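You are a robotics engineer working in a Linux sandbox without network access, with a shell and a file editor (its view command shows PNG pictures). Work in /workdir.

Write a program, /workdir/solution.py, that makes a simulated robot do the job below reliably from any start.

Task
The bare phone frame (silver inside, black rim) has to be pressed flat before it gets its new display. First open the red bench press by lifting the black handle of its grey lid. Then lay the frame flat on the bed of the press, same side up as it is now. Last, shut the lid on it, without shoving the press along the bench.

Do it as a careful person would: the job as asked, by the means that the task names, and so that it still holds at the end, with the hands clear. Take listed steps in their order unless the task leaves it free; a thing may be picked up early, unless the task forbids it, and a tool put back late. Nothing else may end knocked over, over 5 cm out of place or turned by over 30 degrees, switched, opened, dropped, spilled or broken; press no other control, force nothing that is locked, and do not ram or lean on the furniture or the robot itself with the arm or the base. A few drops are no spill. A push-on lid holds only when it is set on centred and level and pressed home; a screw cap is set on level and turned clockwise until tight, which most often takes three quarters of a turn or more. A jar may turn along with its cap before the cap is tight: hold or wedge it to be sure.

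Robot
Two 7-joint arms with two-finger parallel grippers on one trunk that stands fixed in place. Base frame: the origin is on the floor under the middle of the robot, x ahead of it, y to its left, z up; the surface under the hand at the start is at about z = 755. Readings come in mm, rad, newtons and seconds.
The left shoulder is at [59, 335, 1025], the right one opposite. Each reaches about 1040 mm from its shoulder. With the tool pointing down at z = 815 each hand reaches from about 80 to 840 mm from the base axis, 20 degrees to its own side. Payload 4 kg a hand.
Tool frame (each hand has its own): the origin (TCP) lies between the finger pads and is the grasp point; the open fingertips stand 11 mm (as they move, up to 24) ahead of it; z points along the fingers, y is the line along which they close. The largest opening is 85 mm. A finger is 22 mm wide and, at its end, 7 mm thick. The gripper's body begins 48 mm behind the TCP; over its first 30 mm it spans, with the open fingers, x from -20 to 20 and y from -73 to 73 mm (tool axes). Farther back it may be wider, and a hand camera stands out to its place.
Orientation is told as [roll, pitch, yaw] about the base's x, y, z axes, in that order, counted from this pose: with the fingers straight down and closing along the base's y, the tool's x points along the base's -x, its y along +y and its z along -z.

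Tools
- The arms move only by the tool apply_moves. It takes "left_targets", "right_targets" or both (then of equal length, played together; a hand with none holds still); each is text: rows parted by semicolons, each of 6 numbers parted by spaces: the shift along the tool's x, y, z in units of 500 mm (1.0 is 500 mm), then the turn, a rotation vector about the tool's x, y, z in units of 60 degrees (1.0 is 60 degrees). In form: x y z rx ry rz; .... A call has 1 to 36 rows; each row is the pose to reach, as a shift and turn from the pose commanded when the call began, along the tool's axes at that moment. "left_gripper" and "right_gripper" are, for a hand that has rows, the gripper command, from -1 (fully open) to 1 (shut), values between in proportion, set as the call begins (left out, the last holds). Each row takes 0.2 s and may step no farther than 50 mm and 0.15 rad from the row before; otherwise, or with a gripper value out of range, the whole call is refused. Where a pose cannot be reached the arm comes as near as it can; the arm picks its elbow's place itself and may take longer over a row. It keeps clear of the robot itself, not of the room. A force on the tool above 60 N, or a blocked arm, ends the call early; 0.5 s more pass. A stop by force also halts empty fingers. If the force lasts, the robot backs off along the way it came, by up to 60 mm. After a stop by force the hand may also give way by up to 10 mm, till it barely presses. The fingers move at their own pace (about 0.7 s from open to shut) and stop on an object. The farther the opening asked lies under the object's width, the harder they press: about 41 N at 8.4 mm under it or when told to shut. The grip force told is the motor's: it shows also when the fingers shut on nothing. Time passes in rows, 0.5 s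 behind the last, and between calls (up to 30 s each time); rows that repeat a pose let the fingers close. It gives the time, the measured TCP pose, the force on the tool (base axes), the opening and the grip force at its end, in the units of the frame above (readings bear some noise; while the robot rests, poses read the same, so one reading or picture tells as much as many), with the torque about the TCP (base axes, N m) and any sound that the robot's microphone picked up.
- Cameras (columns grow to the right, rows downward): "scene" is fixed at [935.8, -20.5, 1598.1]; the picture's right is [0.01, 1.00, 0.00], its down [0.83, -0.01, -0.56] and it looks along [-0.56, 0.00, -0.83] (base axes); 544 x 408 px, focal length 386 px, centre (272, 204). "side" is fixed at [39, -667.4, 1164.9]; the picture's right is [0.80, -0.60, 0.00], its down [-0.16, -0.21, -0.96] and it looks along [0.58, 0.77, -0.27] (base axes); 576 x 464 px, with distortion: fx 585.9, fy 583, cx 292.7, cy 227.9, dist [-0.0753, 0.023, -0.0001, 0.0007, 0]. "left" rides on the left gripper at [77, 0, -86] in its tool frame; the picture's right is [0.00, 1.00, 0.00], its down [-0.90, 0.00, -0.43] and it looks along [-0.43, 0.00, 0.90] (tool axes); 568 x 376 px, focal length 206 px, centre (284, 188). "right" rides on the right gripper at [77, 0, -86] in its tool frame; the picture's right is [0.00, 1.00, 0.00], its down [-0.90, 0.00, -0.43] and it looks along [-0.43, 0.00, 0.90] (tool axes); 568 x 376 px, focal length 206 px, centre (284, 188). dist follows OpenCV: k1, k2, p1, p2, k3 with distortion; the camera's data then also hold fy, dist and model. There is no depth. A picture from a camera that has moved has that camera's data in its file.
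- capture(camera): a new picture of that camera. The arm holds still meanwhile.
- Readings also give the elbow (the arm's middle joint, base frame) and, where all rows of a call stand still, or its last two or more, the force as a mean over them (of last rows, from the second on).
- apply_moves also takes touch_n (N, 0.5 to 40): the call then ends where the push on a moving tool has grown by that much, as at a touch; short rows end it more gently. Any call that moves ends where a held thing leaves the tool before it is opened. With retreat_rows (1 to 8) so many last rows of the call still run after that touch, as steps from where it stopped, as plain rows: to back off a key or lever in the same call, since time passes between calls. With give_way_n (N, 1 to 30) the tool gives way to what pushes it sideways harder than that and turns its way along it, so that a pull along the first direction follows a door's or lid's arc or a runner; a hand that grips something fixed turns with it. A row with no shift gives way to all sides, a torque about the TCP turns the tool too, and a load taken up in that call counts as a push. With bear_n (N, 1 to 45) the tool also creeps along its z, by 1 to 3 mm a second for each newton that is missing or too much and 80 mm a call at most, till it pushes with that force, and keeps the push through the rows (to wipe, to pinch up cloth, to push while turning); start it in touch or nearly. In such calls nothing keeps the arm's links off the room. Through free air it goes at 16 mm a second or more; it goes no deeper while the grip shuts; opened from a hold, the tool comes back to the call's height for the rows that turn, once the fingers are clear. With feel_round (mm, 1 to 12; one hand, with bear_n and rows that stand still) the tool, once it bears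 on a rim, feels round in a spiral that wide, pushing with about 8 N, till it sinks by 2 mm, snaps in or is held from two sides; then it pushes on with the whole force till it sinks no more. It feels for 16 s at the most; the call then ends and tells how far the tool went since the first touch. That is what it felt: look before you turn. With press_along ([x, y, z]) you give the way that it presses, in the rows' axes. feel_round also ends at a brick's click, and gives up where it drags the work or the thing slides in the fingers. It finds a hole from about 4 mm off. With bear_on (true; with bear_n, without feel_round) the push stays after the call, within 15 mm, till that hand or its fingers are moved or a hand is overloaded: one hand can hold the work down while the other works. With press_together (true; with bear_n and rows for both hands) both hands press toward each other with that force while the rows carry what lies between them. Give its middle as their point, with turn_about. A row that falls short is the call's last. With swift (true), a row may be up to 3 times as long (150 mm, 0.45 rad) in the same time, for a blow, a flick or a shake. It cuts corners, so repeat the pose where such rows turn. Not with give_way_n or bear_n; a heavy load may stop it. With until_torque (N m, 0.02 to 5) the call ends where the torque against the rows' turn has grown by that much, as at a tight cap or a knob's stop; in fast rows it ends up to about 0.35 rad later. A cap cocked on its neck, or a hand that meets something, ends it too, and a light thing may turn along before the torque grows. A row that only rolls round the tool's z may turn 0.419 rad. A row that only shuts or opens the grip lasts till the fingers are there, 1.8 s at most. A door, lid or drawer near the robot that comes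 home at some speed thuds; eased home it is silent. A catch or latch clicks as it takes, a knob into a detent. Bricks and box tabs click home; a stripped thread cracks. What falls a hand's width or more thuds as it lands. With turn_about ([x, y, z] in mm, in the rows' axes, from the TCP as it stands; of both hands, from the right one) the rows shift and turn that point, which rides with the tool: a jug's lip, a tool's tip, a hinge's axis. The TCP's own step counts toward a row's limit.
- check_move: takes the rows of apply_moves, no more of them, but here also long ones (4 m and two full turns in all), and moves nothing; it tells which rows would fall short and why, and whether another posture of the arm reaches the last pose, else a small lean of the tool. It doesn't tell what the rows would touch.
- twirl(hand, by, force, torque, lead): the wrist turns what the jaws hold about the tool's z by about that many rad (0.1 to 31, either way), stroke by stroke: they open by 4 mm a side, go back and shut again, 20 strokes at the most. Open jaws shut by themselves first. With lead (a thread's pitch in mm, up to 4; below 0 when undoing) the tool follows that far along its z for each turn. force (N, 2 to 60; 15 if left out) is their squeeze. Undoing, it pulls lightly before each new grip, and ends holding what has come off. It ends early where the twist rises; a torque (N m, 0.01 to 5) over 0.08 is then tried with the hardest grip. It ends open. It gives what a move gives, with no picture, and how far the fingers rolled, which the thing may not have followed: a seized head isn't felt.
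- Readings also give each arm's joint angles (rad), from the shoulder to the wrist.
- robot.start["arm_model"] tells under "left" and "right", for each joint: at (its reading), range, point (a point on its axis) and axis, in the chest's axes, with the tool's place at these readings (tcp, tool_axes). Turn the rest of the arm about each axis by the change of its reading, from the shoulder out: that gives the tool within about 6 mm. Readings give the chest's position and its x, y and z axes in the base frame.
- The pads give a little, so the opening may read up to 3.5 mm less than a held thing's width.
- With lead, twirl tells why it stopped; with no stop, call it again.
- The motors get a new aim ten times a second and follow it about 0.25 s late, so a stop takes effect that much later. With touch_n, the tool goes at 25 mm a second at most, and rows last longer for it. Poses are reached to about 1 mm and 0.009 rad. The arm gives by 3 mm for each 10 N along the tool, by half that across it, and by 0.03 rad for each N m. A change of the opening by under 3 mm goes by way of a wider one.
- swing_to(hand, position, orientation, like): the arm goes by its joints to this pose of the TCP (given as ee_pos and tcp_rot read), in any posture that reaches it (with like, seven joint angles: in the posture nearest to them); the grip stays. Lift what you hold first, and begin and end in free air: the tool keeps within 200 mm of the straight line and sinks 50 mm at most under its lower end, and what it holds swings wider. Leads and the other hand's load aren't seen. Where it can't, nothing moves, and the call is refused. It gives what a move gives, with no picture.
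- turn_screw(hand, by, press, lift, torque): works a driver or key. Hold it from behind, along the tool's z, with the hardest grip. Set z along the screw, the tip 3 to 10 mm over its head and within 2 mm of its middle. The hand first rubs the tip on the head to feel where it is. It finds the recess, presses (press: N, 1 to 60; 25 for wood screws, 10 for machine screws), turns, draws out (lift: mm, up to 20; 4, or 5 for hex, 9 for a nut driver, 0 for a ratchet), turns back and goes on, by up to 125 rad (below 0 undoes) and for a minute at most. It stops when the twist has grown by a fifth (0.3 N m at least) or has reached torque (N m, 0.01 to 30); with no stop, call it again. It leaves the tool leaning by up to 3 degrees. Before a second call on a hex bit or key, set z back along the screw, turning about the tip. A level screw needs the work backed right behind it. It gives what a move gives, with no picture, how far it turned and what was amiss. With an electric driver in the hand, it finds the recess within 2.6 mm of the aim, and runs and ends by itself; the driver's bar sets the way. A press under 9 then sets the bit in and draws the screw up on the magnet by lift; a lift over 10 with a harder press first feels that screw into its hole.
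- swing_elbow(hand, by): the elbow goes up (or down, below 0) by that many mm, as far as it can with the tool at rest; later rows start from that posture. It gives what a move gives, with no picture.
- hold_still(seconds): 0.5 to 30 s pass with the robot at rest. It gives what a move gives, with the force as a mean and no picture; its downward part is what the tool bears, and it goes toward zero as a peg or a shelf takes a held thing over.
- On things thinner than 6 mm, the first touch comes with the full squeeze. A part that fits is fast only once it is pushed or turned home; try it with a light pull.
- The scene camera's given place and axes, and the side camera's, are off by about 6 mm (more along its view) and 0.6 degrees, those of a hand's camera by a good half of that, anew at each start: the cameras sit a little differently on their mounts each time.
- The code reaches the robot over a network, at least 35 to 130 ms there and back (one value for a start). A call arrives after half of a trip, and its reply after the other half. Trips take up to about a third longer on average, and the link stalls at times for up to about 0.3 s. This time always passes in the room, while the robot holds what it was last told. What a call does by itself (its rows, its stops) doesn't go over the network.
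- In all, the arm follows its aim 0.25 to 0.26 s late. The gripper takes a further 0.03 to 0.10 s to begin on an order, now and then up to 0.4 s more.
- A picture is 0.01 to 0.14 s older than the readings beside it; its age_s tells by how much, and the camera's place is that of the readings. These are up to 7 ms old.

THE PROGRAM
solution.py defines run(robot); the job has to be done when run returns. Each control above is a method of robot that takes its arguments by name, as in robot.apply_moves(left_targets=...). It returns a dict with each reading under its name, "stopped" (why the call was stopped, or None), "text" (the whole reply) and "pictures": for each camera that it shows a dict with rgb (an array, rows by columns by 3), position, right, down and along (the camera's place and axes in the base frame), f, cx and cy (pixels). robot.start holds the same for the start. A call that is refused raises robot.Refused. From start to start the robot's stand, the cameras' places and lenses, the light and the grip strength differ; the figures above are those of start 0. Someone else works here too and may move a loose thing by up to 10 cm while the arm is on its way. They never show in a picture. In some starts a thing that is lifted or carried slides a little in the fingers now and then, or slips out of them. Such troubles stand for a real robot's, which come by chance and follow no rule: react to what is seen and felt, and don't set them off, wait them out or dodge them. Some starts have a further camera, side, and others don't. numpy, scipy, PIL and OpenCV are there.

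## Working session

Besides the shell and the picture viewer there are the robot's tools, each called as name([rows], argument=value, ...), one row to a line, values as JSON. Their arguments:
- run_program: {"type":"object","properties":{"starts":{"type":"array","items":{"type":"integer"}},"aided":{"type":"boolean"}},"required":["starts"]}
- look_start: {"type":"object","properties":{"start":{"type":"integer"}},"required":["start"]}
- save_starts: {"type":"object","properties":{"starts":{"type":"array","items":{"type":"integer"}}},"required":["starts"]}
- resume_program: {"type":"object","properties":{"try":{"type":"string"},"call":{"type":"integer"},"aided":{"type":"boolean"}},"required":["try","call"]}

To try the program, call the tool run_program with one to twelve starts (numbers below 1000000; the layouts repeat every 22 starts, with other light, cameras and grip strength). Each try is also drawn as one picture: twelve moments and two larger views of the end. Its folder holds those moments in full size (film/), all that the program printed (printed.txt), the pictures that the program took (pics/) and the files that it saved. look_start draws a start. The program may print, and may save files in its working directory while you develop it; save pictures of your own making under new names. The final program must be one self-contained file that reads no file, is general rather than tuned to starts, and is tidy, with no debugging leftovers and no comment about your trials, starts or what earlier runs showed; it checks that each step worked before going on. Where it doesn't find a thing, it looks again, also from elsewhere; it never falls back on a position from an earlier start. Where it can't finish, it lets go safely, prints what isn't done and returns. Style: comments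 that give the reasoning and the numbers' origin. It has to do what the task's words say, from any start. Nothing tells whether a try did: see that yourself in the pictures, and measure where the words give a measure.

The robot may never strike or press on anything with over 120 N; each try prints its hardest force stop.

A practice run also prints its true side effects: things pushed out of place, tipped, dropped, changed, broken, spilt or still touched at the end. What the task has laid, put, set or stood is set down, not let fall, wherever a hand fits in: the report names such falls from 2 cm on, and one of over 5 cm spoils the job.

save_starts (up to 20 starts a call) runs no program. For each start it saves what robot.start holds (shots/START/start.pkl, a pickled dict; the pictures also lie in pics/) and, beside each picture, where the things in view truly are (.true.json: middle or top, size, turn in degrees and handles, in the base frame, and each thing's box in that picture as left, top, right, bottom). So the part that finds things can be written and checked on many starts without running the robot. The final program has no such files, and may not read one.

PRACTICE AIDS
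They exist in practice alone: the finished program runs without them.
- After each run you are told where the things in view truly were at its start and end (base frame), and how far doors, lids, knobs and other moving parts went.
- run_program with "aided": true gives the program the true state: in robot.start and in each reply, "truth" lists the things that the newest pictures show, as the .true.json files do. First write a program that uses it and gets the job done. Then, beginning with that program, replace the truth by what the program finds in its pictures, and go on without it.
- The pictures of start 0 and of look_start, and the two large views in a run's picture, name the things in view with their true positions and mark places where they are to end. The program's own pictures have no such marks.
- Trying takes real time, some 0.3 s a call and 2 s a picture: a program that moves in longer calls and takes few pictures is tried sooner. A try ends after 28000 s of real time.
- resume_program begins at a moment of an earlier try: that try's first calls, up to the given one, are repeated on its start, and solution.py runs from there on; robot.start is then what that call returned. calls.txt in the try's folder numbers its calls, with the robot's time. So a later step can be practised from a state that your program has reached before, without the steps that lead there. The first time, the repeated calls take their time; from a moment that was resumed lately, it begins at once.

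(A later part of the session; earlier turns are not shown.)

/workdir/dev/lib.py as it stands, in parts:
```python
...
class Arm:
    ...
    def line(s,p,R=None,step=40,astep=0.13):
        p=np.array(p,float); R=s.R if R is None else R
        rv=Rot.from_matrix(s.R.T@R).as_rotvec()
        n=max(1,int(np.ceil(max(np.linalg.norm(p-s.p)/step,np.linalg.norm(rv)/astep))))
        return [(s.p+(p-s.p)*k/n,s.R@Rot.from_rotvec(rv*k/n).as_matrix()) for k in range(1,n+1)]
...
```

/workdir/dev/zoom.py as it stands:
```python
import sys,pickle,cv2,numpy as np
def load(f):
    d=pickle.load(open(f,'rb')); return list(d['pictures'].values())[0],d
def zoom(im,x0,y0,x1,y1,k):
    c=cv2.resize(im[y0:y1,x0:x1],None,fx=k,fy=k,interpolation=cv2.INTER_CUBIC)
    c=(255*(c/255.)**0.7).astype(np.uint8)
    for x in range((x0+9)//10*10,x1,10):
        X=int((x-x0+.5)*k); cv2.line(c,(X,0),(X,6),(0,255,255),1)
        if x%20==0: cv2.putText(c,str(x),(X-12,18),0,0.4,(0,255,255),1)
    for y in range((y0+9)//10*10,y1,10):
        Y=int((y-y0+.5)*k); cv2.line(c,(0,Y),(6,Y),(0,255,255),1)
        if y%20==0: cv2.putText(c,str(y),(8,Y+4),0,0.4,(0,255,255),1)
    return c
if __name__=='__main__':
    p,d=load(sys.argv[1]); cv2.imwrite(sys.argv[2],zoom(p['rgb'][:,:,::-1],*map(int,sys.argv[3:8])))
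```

View /workdir/m1.png

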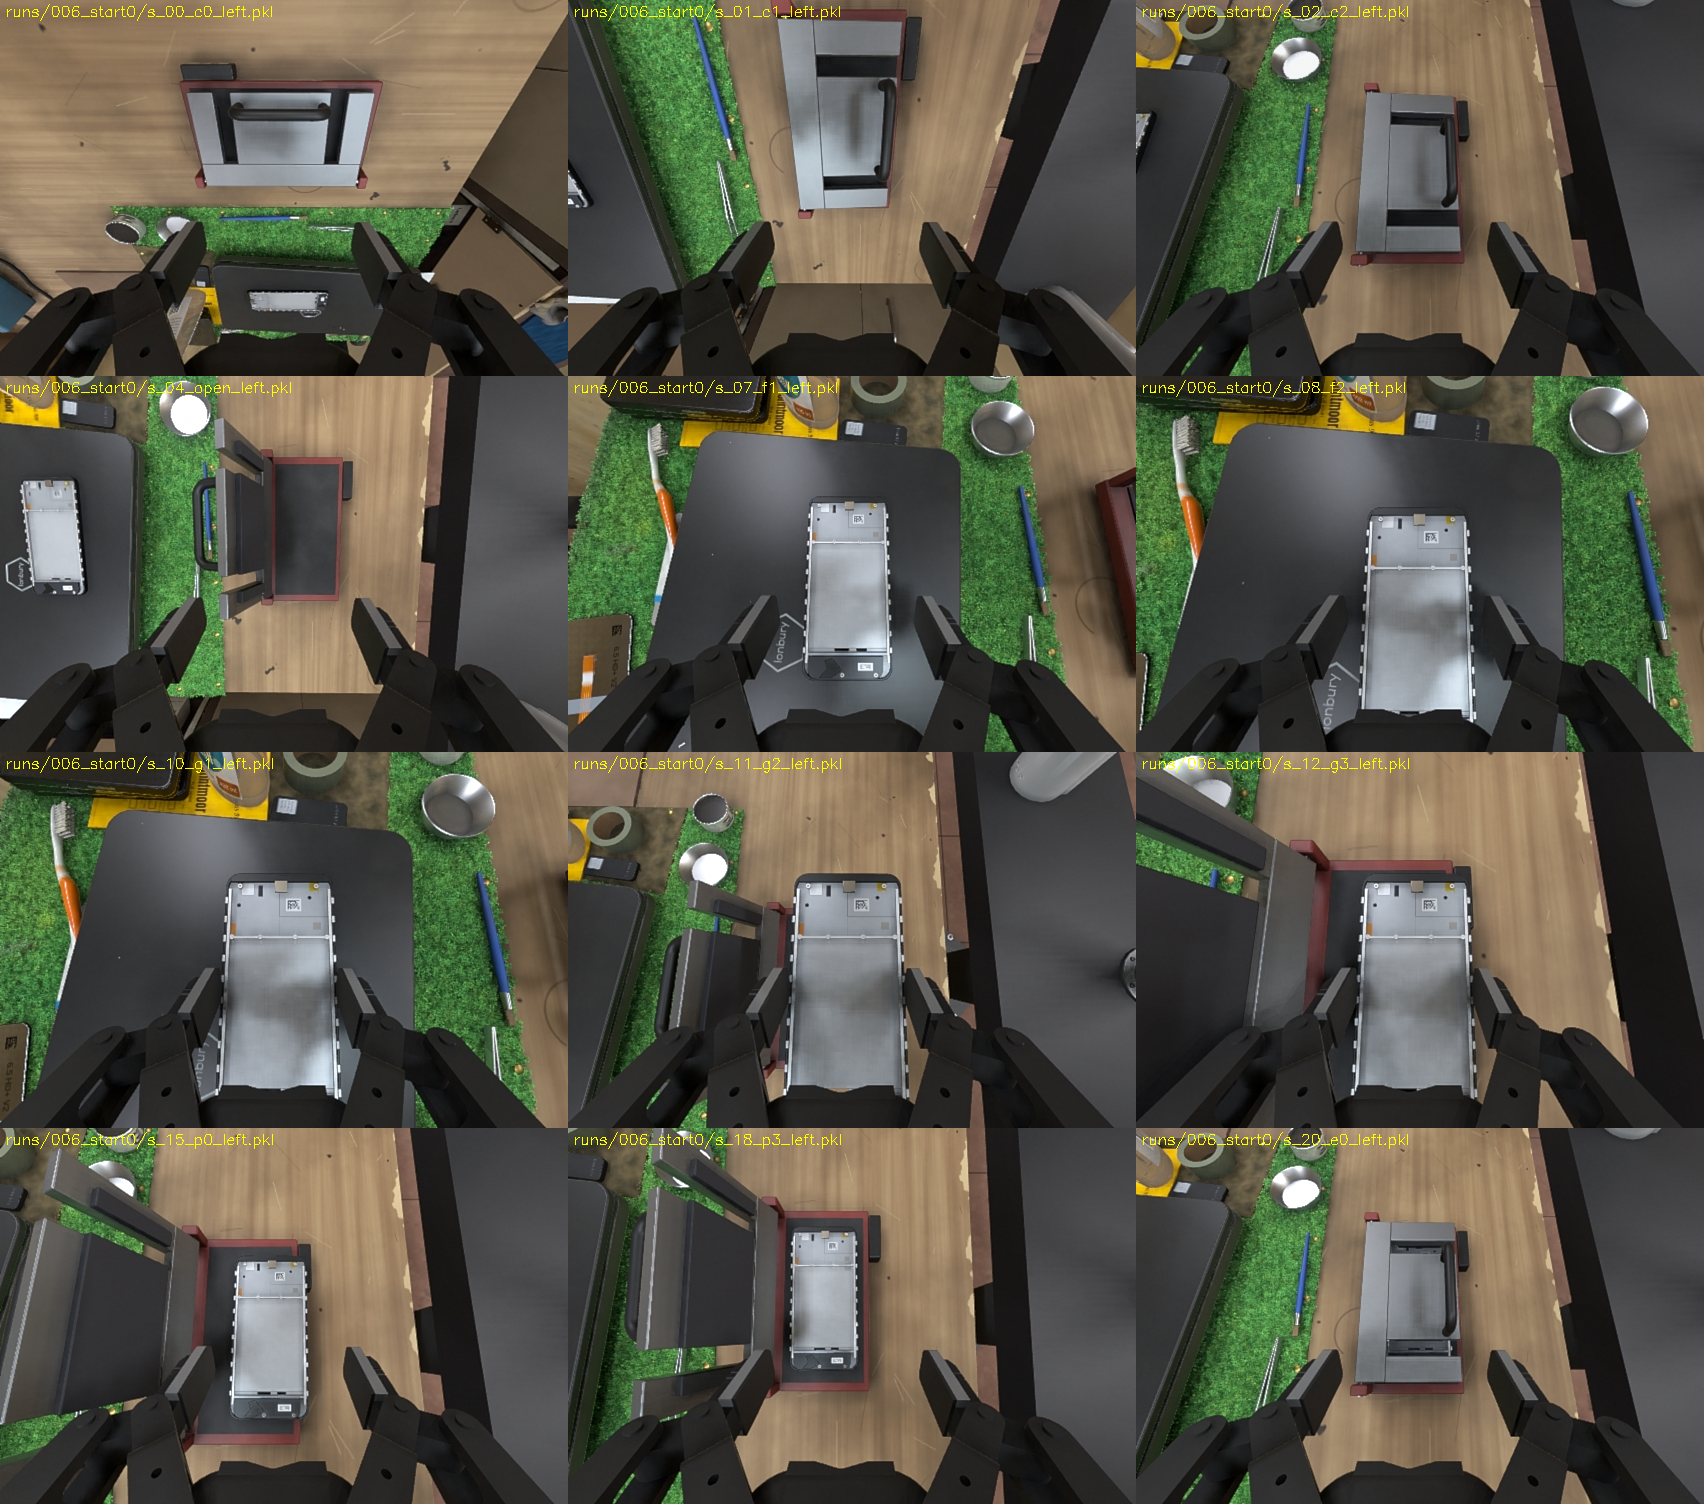

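```bash
cd /workdir; cat > dev/dims.py <<'E'
import sys; sys.path.insert(0,'dev')
from zoom import *
import glob
from scipy.spatial.transform import Rotation as Rot
from scipy.optimize import least_squares
from scipy.ndimage import map_coordinates
np.set_printoptions(suppress=True,precision=2,linewidth=200)
def proj(p,e,X,off=.5,k=0):
    A=np.c_[p['right'],p['down'],p['along']]; u,_,vt=np.linalg.svd(A); A=u@vt
    q=(X-p['position']-A@e[:3])@(A@Rot.from_rotvec(e[3:6]/1000).as_matrix())
    return p['f']*(1+k)*q[:,:2]/q[:,2:]+[p['cx']-off,p['cy']-off]
def chans(p):
    f=cv2.GaussianBlur(p['rgb'].astype('f4'),(0,0),0.7); return [f.min(2),f[...,0]-f[...,1]]
def seg(a,b,n,ch):
    a,b=np.array(a,float),np.array(b,float); t=(np.arange(n)+.5)/n*.9+.05
    return np.c_[a+(b-a)*t[:,None],np.tile((b-a)/np.linalg.norm(b-a),(n,1)),np.full(n,ch)]
names='rear front half s0 s1 sback top mf mr mh mz bf bh bz'.split()
d0=np.array([6.5,-92,87,47,63,-21.5,6,-95,-9,90,-18,-100,100,-20.])
def lid(d,ang):
    r,f,h,s0,s1,sb,t=d[:7]
    o=[(r,-h),(r,h),(f,h),(f,s1),(sb,s1),(sb,s0),(f,s0),(f,-s0),(sb,-s0),(sb,-s1),(f,-s1),(f,-h)]
    n=[20,10,3,8,2,8,10,8,2,8,3,10]
    E=np.vstack([seg((*o[i],t),(*o[(i+1)%12],t),n[i],0) for i in range(12)])
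    R=Rot.from_rotvec([0,np.radians(ang),0]).as_matrix()
    return np.c_[E[:,:3]@R.T,E[:,3:6]@R.T,E[:,6]]
def base(d):
    f,h,z=d[11:14]
    return np.vstack([seg((-15,h,z),(f,h,z),8,1),seg((f,h,z),(f,-h,z),20,1),seg((f,-h,z),(-15,-h,z),8,1)])
def mat(d):
    f,r,h,z=d[7:11]; o=[(r,h),(r,-h),(f,-h),(f,h)]
    return np.vstack([seg((*o[i],z),(*o[(i+1)%4],z),(20,10)[i%2],1) for i in range(4)])
def model(d,kind):
    return np.vstack([lid(d,kind),base(d)]) if kind!='open' else np.vstack([mat(d),base(d)])
def find(p,C,e,E,reach,off,k):
    a=proj(p,e,E[:,:3],off,k); t=proj(p,e,E[:,:3]+E[:,3:6],off,k)-a; t/=np.linalg.norm(t,axis=1)[:,None]
    n=np.c_[t[:,1],-t[:,0]]; s=np.arange(-reach-.5,reach+.51,.25)
    g=a[:,None]+n[:,None]*s[None,:,None]
    prof=np.where(E[:,6:]==0,*[map_coordinates(c,[g[...,1],g[...,0]],order=3,mode='nearest') for c in C])
    D=prof[:,4:]-prof[:,:-4]; s=s[2:-2]; i=D.argmax(1); ok=(i>0)&(i<len(s)-1)&(D.max(1)>6)&(a[:,1]>3)&(a[:,0]>3)&~((a[:,1]>215)&(abs(a[:,0]-284)>70))&(a[:,1]<325)
    i=np.clip(i,1,len(s)-2); r=np.arange(len(i)); l,m,h=D[r,i-1],D[r,i],D[r,i+1]
    return a+n*(s[i]+.125*(l-h)/np.minimum(l-2*m+h,-1e-6))[:,None],n,ok
if __name__=='__main__':
  V=[]
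  for f in sorted(glob.glob('runs/00[456]_start0/s_*left.pkl')):
    tag=f.split('_')[-2]
    kind=-4 if tag in('c0','c1','c2','c3','press','press2') else 'open' if tag in('open','bed1','bed2','bed3') else None
    if kind is not None: p=load(f)[0]; V.append((p,chans(p),kind,f))
  piv=np.array([467,10,792.])
  for off,fk in((.5,0),(0,0),(.5,1)):
    x=np.r_[np.zeros(6),d0,0,0,0,0]
    def world(x,kind):
        E=model(x[6:20],kind if kind=='open' else kind+x[22]); R=Rot.from_rotvec([0,0,x[21]/1000]).as_matrix()
        return np.c_[E[:,:3]@R.T+piv+[0,x[20],0],E[:,3:6]@R.T,E[:,6]]
    for reach in(4,3,2,1.5,1.5):
        T=[find(p,C,x[:6],world(x,k),reach,off,x[23]*fk) for p,C,k,f in V]
        def res(x,split=False):
            r=[((proj(p,x[:6],world(x,k)[:,:3],off,x[23]*fk)-q)*n).sum(1)[ok] for (p,C,k,f),(q,n,ok) in zip(V,T)]
            return r if split else np.concatenate(r+[x[:3]/50,x[3:6]/100,x[23:]])
        s=least_squares(res,x,loss='cauchy',f_scale=.3); x=s.x
    print(off,'mount',x[:6],dict(zip(names,x[6:20].round(1).tolist())),x[20:23],x[23])
    print([(v[3].split('_')[-2],len(r),round(float(np.median(abs(r))),2)) for v,r in zip(V,res(x,True))])
E
python3 dev/dims.py
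```

```text
0.5 mount [ 2.69  0.46  2.2   0.73  0.27 -1.13] {'rear': 4.0, 'front': -94.9, 'half': 86.4, 's0': 46.7, 's1': 63.0, 'sback': -23.3, 'top': 5.0, 'mf': -96.1, 'mr': -10.9, 'mh': 89.6, 'mz': -17.8, 'bf': -102.6, 'bh': 99.7, 'bz': -20.9} [-0.1   0.61 -0.33] 0.0
[('press', 99, 0.19), ('press2', 101, 0.19), ('bed1', 95, 0.09), ('bed2', 88, 0.12), ('bed3', 96, 0.16), ('c0', 115, 0.12), ('c1', 100, 0.14), ('c2', 103, 0.14), ('c3', 105, 0.22), ('open', 93, 0.13), ('c0', 116, 0.17), ('c1', 106, 0.15), ('c2', 101, 0.18), ('c3', 107, 0.21), ('open', 96, 0.08)]
0 mount [ 2.79  0.58  1.87 -1.22  2.17 -1.08] {'rear': 4.1, 'front': -94.9, 'half': 86.5, 's0': 46.8, 's1': 63.1, 'sback': -23.3, 'top': 5.0, 'mf': -96.2, 'mr': -10.9, 'mh': 89.6, 'mz': -17.8, 'bf': -102.6, 'bh': 99.8, 'bz': -20.9} [-0.07  0.57 -0.33] 0.0
[('press', 99, 0.2), ('press2', 101, 0.19), ('bed1', 95, 0.09), ('bed2', 88, 0.12), ('bed3', 96, 0.17), ('c0', 115, 0.11), ('c1', 100, 0.17), ('c2', 103, 0.16), ('c3', 105, 0.22), ('open', 93, 0.1), ('c0', 116, 0.18), ('c1', 106, 0.15), ('c2', 100, 0.2), ('c3', 107, 0.21), ('open', 96, 0.08)]
0.5 mount [ 2.71  0.46  2.27  0.68  0.19 -1.13] {'rear': 4.0, 'front': -94.9, 'half': 86.4, 's0': 46.7, 's1': 63.0, 'sback': -23.3, 'top': 5.0, 'mf': -96.1, 'mr': -10.9, 'mh': 89.6, 'mz': -17.8, 'bf': -102.6, 'bh': 99.7, 'bz': -20.9} [-0.09  0.58 -0.34] -0.0006579341933440057
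[('press', 99, 0.18), ('press2', 101, 0.2), ('bed1', 95, 0.09), ('bed2', 88, 0.12), ('bed3', 96, 0.16), ('c0', 115, 0.12), ('c1', 100, 0.14), ('c2', 103, 0.14), ('c3', 105, 0.22), ('open', 93, 0.12), ('c0', 116, 0.17), ('c1', 106, 0.15), ('c2', 101, 0.17), ('c3', 107, 0.22), ('open', 96, 0.07)]
```

```bash
cd /workdir; cat > dev/ortho.py <<'E'
import sys; sys.path.insert(0,'dev')
from dims import *
e=np.array([2.69,0.46,2.2,0.73,0.27,-1.13]); out=[]
for f,c in (('runs/006_start0/s_07_f1_left.pkl',(745,20.4,798.)),('runs/006_start0/s_08_f2_left.pkl',(745,20.4,798.))):
    p=load(f)[0]; k=8
    xs=np.arange(-42,42,1/k); ys=np.arange(-85,85,1/k)
    G=np.stack(np.broadcast_arrays(c[0]+xs[:,None],c[1]+ys[None],c[2]),-1)
    uv=proj(p,e,G.reshape(-1,3)).reshape(*G.shape[:2],2).astype('f4')
    o=cv2.remap(p['rgb'][:,:,::-1],uv[...,0],uv[...,1],cv2.INTER_CUBIC); g=o.min(2).astype(float); o=(255*(o/255.)**0.7).astype('u1')
    def edges(prof,ax,th=1.2):
        D=np.gradient(cv2.GaussianBlur(prof[None],(0,0),2)[0]); return [(round(float(ax[i]),1),int(D[i]*k)) for i in range(1,len(D)-1) if abs(D[i])>th and abs(D[i])>=max(abs(D[i-1]),abs(D[i+1]))]
    for x0,x1 in ((-28,-25),(15,20),(-16,-12),(33.8,34.8),(-34.8,-33.8)): print('along x=',x0,x1,edges(g[int((x0+42)*k):int((x1+42)*k)].mean(0),ys,2.5))
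    for y0 in (-58,-52,-20.5,-14.3,4.5,11,42,48,67): print('across y=',y0,edges(g[:,int((y0-1+85)*k):int((y0+1+85)*k)].mean(1),xs,2.5))
    for y in range(-80,90,10): cv2.line(o,((y+85)*k,0),((y+85)*k,8),(0,255,255)); cv2.putText(o,str(y),((y+85)*k-10,22),0,.4,(0,255,255))
    for x in range(-40,50,10): cv2.line(o,(0,(x+42)*k),(8,(x+42)*k),(0,255,255)); cv2.putText(o,str(x),(10,(x+42)*k+4),0,.4,(0,255,255))
    out.append(o); print()
cv2.imwrite('m1.png',np.vstack(out))
E
python3 dev/ortho.py
```

```text
along x= -28 -25 [(-69.9, 71), (-66.4, -23), (-34.5, 61), (-33.4, -77), (51.9, -54), (52.9, 48), (54.4, -95), (55.8, 111), (57.5, -131), (58.9, 73), (72.2, 21), (73.6, -82), (74.6, 47), (76.1, 36)]
along x= 15 20 [(-76.8, -29), (-71.2, -24), (-69.9, 95), (-61.6, -44), (-34.4, 71), (-33.2, -113), (-32.2, 40), (54.8, -58), (55.9, 77), (57.5, -88), (58.9, 30), (76.1, 20)]
along x= -16 -12 [(-70.1, 77), (-59.1, 24), (-57.9, -23), (-56.9, 24), (-50.5, -24), (-34.5, 62), (-33.2, -65), (52.2, -152), (55.6, 99), (57.5, -126), (58.8, 60), (63.0, 144), (64.0, -45), (67.4, 32), (68.8, -113), (75.1, -30), (76.1, 44)]
along x= 33.8 34.8 [(-60.0, 42), (-55.9, -63), (-47.8, 63), (-43.8, -49), (-35.1, 68), (-31.0, -65), (-23.0, 71), (-18.9, -51), (-10.6, 66), (-6.5, -85), (1.8, 56), (6.0, -64), (14.0, 70), (18.4, -60), (26.8, 70), (30.8, -82), (35.6, 59), (37.6, -62), (39.1, 75), (43.1, -72), (51.5, 76), (55.6, -67), (59.1, 22), (61.2, -47)]
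along x= -34.8 -33.8 [(-60.0, 82), (-57.2, 24), (-55.9, -99), (-47.9, 77), (-43.6, -65), (-35.4, 105), (-31.4, -87), (-22.9, 86), (-21.0, -21), (-18.6, -71), (-10.4, 71), (-6.5, -92), (1.9, 73), (5.9, -88), (14.5, 59), (18.4, -61), (26.8, 88), (30.8, -85), (39.1, 81), (43.1, -77), (51.8, 105), (55.8, -133), (57.6, 23), (70.2, 20)]
across y= -58 [(-36.0, 134), (-34.5, -37), (-33.2, 36), (-32.2, -73), (-14.8, 47), (-13.6, -25), (-6.0, 42), (-4.9, -53), (-1.6, -28), (-0.5, 30), (29.0, -22), (30.2, 74), (31.8, -83), (32.8, 90), (33.9, -117)]
across y= -52 [(-34.0, 133), (-32.1, -79), (-14.8, 53), (-13.8, -46), (-12.4, 37), (-11.0, -21), (-8.6, -38), (-7.8, 49), (-6.8, -44), (-5.9, 58), (-4.9, -54), (-1.6, -28), (-0.6, 28), (30.5, 73), (32.0, -128), (34.2, 39)]
across y= -20.5 [(-35.8, 135), (-34.6, -46), (-33.6, 26), (-32.2, -77), (-31.1, 35), (30.5, 79), (32.9, 26), (34.0, -138)]
across y= -14.3 [(-33.9, 134), (-32.1, -98), (-31.0, 43), (29.2, -27), (30.4, 108), (32.1, -136)]
across y= 4.5 [(-35.9, 134), (-34.5, -45), (-33.2, 28), (-32.2, -65), (30.4, 79), (31.8, -30), (32.9, 45), (34.0, -107)]
across y= 11 [(-34.0, 121), (-32.2, -74), (-31.1, 25), (29.1, -21), (30.4, 90), (32.0, -127)]
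across y= 42 [(-35.6, 105), (-34.5, -55), (-33.5, 52), (-32.2, -87), (-31.1, 60), (30.6, 77), (31.6, -29), (32.9, 39), (34.1, -126)]
across y= 48 [(-35.9, -24), (-33.8, 142), (-32.1, -97), (-31.0, 67), (29.5, -32), (30.5, 108), (32.2, -123), (34.5, 22)]
across y= 67 [(-35.6, -22), (-34.9, -25), (-33.8, 117), (-28.4, -76), (-20.6, 128), (-18.9, -44), (-17.4, 24), (-15.2, 23), (-12.1, -27), (-10.5, 44), (-8.9, -143), (30.2, 33), (32.0, -58), (33.0, 24)]

along x= -28 -25 [(-70.6, 78), (-48.1, -27), (-47.1, 25), (-35.0, 80), (-33.8, -92), (-32.6, 20), (50.2, -104), (51.6, 22), (53.1, -36), (54.4, -46), (72.5, -39)]
along x= 15 20 [(-77.1, -35), (-70.4, 111), (-62.0, -31), (-34.9, 77), (-33.6, -115), (-32.8, 24), (50.9, -113), (72.6, -47)]
along x= -16 -12 [(-70.6, 94), (-59.9, 27), (-51.2, -24), (-48.0, -25), (-47.1, 24), (-35.0, 79), (-33.8, -103), (-32.8, 27), (49.2, 30), (50.2, -206), (72.5, -45)]
along x= 33.8 34.8 [(-60.5, 144), (-56.4, -109), (-48.0, 154), (-44.1, -125), (-35.8, 154), (-31.5, -150), (-23.2, 142), (-19.1, -137), (-11.0, 120), (-6.8, -88), (1.5, 82), (5.8, -99), (14.0, 137), (18.1, -126), (26.2, 129), (29.4, 20), (30.4, -158), (39.0, 143), (41.6, 20), (42.9, -150), (50.1, -25), (72.6, -50)]
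along x= -34.8 -33.8 [(-60.6, 133), (-56.2, -149), (-48.1, 160), (-43.8, -165), (-35.6, 130), (-32.9, 23), (-31.6, -154), (-23.4, 150), (-19.2, -134), (-10.8, 129), (-6.6, -120), (1.8, 115), (4.5, 26), (5.6, -146), (14.0, 104), (18.1, -130), (26.5, 181), (30.6, -159), (39.0, 187), (43.0, -186), (51.5, 188), (55.4, -185), (58.0, -56), (72.4, -20)]
across y= -58 [(-35.1, 145), (-33.6, -98), (-32.6, 97), (-31.5, -125), (-30.5, 31), (-14.1, 44), (-13.0, -31), (-10.8, -29), (-9.6, 29), (-7.8, -20), (-5.4, 75), (-4.2, -63), (30.0, -31), (31.0, 153), (32.2, -118), (33.1, 109), (34.5, -139)]
across y= -52 [(-33.2, 142), (-31.4, -112), (-30.4, 42), (-14.1, 40), (-13.0, -27), (-11.8, 20), (-7.9, -29), (-7.0, 24), (-6.2, -25), (-5.2, 30), (-4.2, -54), (29.9, -34), (30.9, 118), (32.8, -161), (34.8, 28)]
across y= -20.5 [(-35.1, 139), (-33.6, -101), (-32.8, 102), (-31.5, -116), (-30.5, 33), (29.8, -24), (30.8, 88), (32.5, -71), (33.4, 90), (34.8, -139)]
across y= -14.3 [(-33.2, 115), (-31.4, -91), (-30.5, 41), (31.1, 82), (32.6, -115)]
across y= 4.5 [(-35.2, 137), (-33.9, -71), (-32.8, 45), (-31.4, -99), (-30.5, 46), (30.1, -29), (31.0, 70), (32.5, -41), (33.5, 50), (34.8, -99)]
across y= 11 [(-33.1, 120), (-31.4, -66), (-30.2, 23), (29.9, -25), (31.1, 72), (32.8, -131)]
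across y= 42 [(-34.9, 147), (-33.8, -137), (-32.9, 127), (-31.4, -125), (-30.5, 81), (30.2, -44), (31.1, 141), (32.6, -73), (33.6, 94), (34.8, -140)]
across y= 48 [(-35.2, -39), (-34.1, -25), (-33.1, 164), (-31.6, -108), (-30.5, 54), (30.1, -57), (31.1, 93), (32.8, -166), (33.9, 32), (35.0, 41)]
across y= 67 []
```

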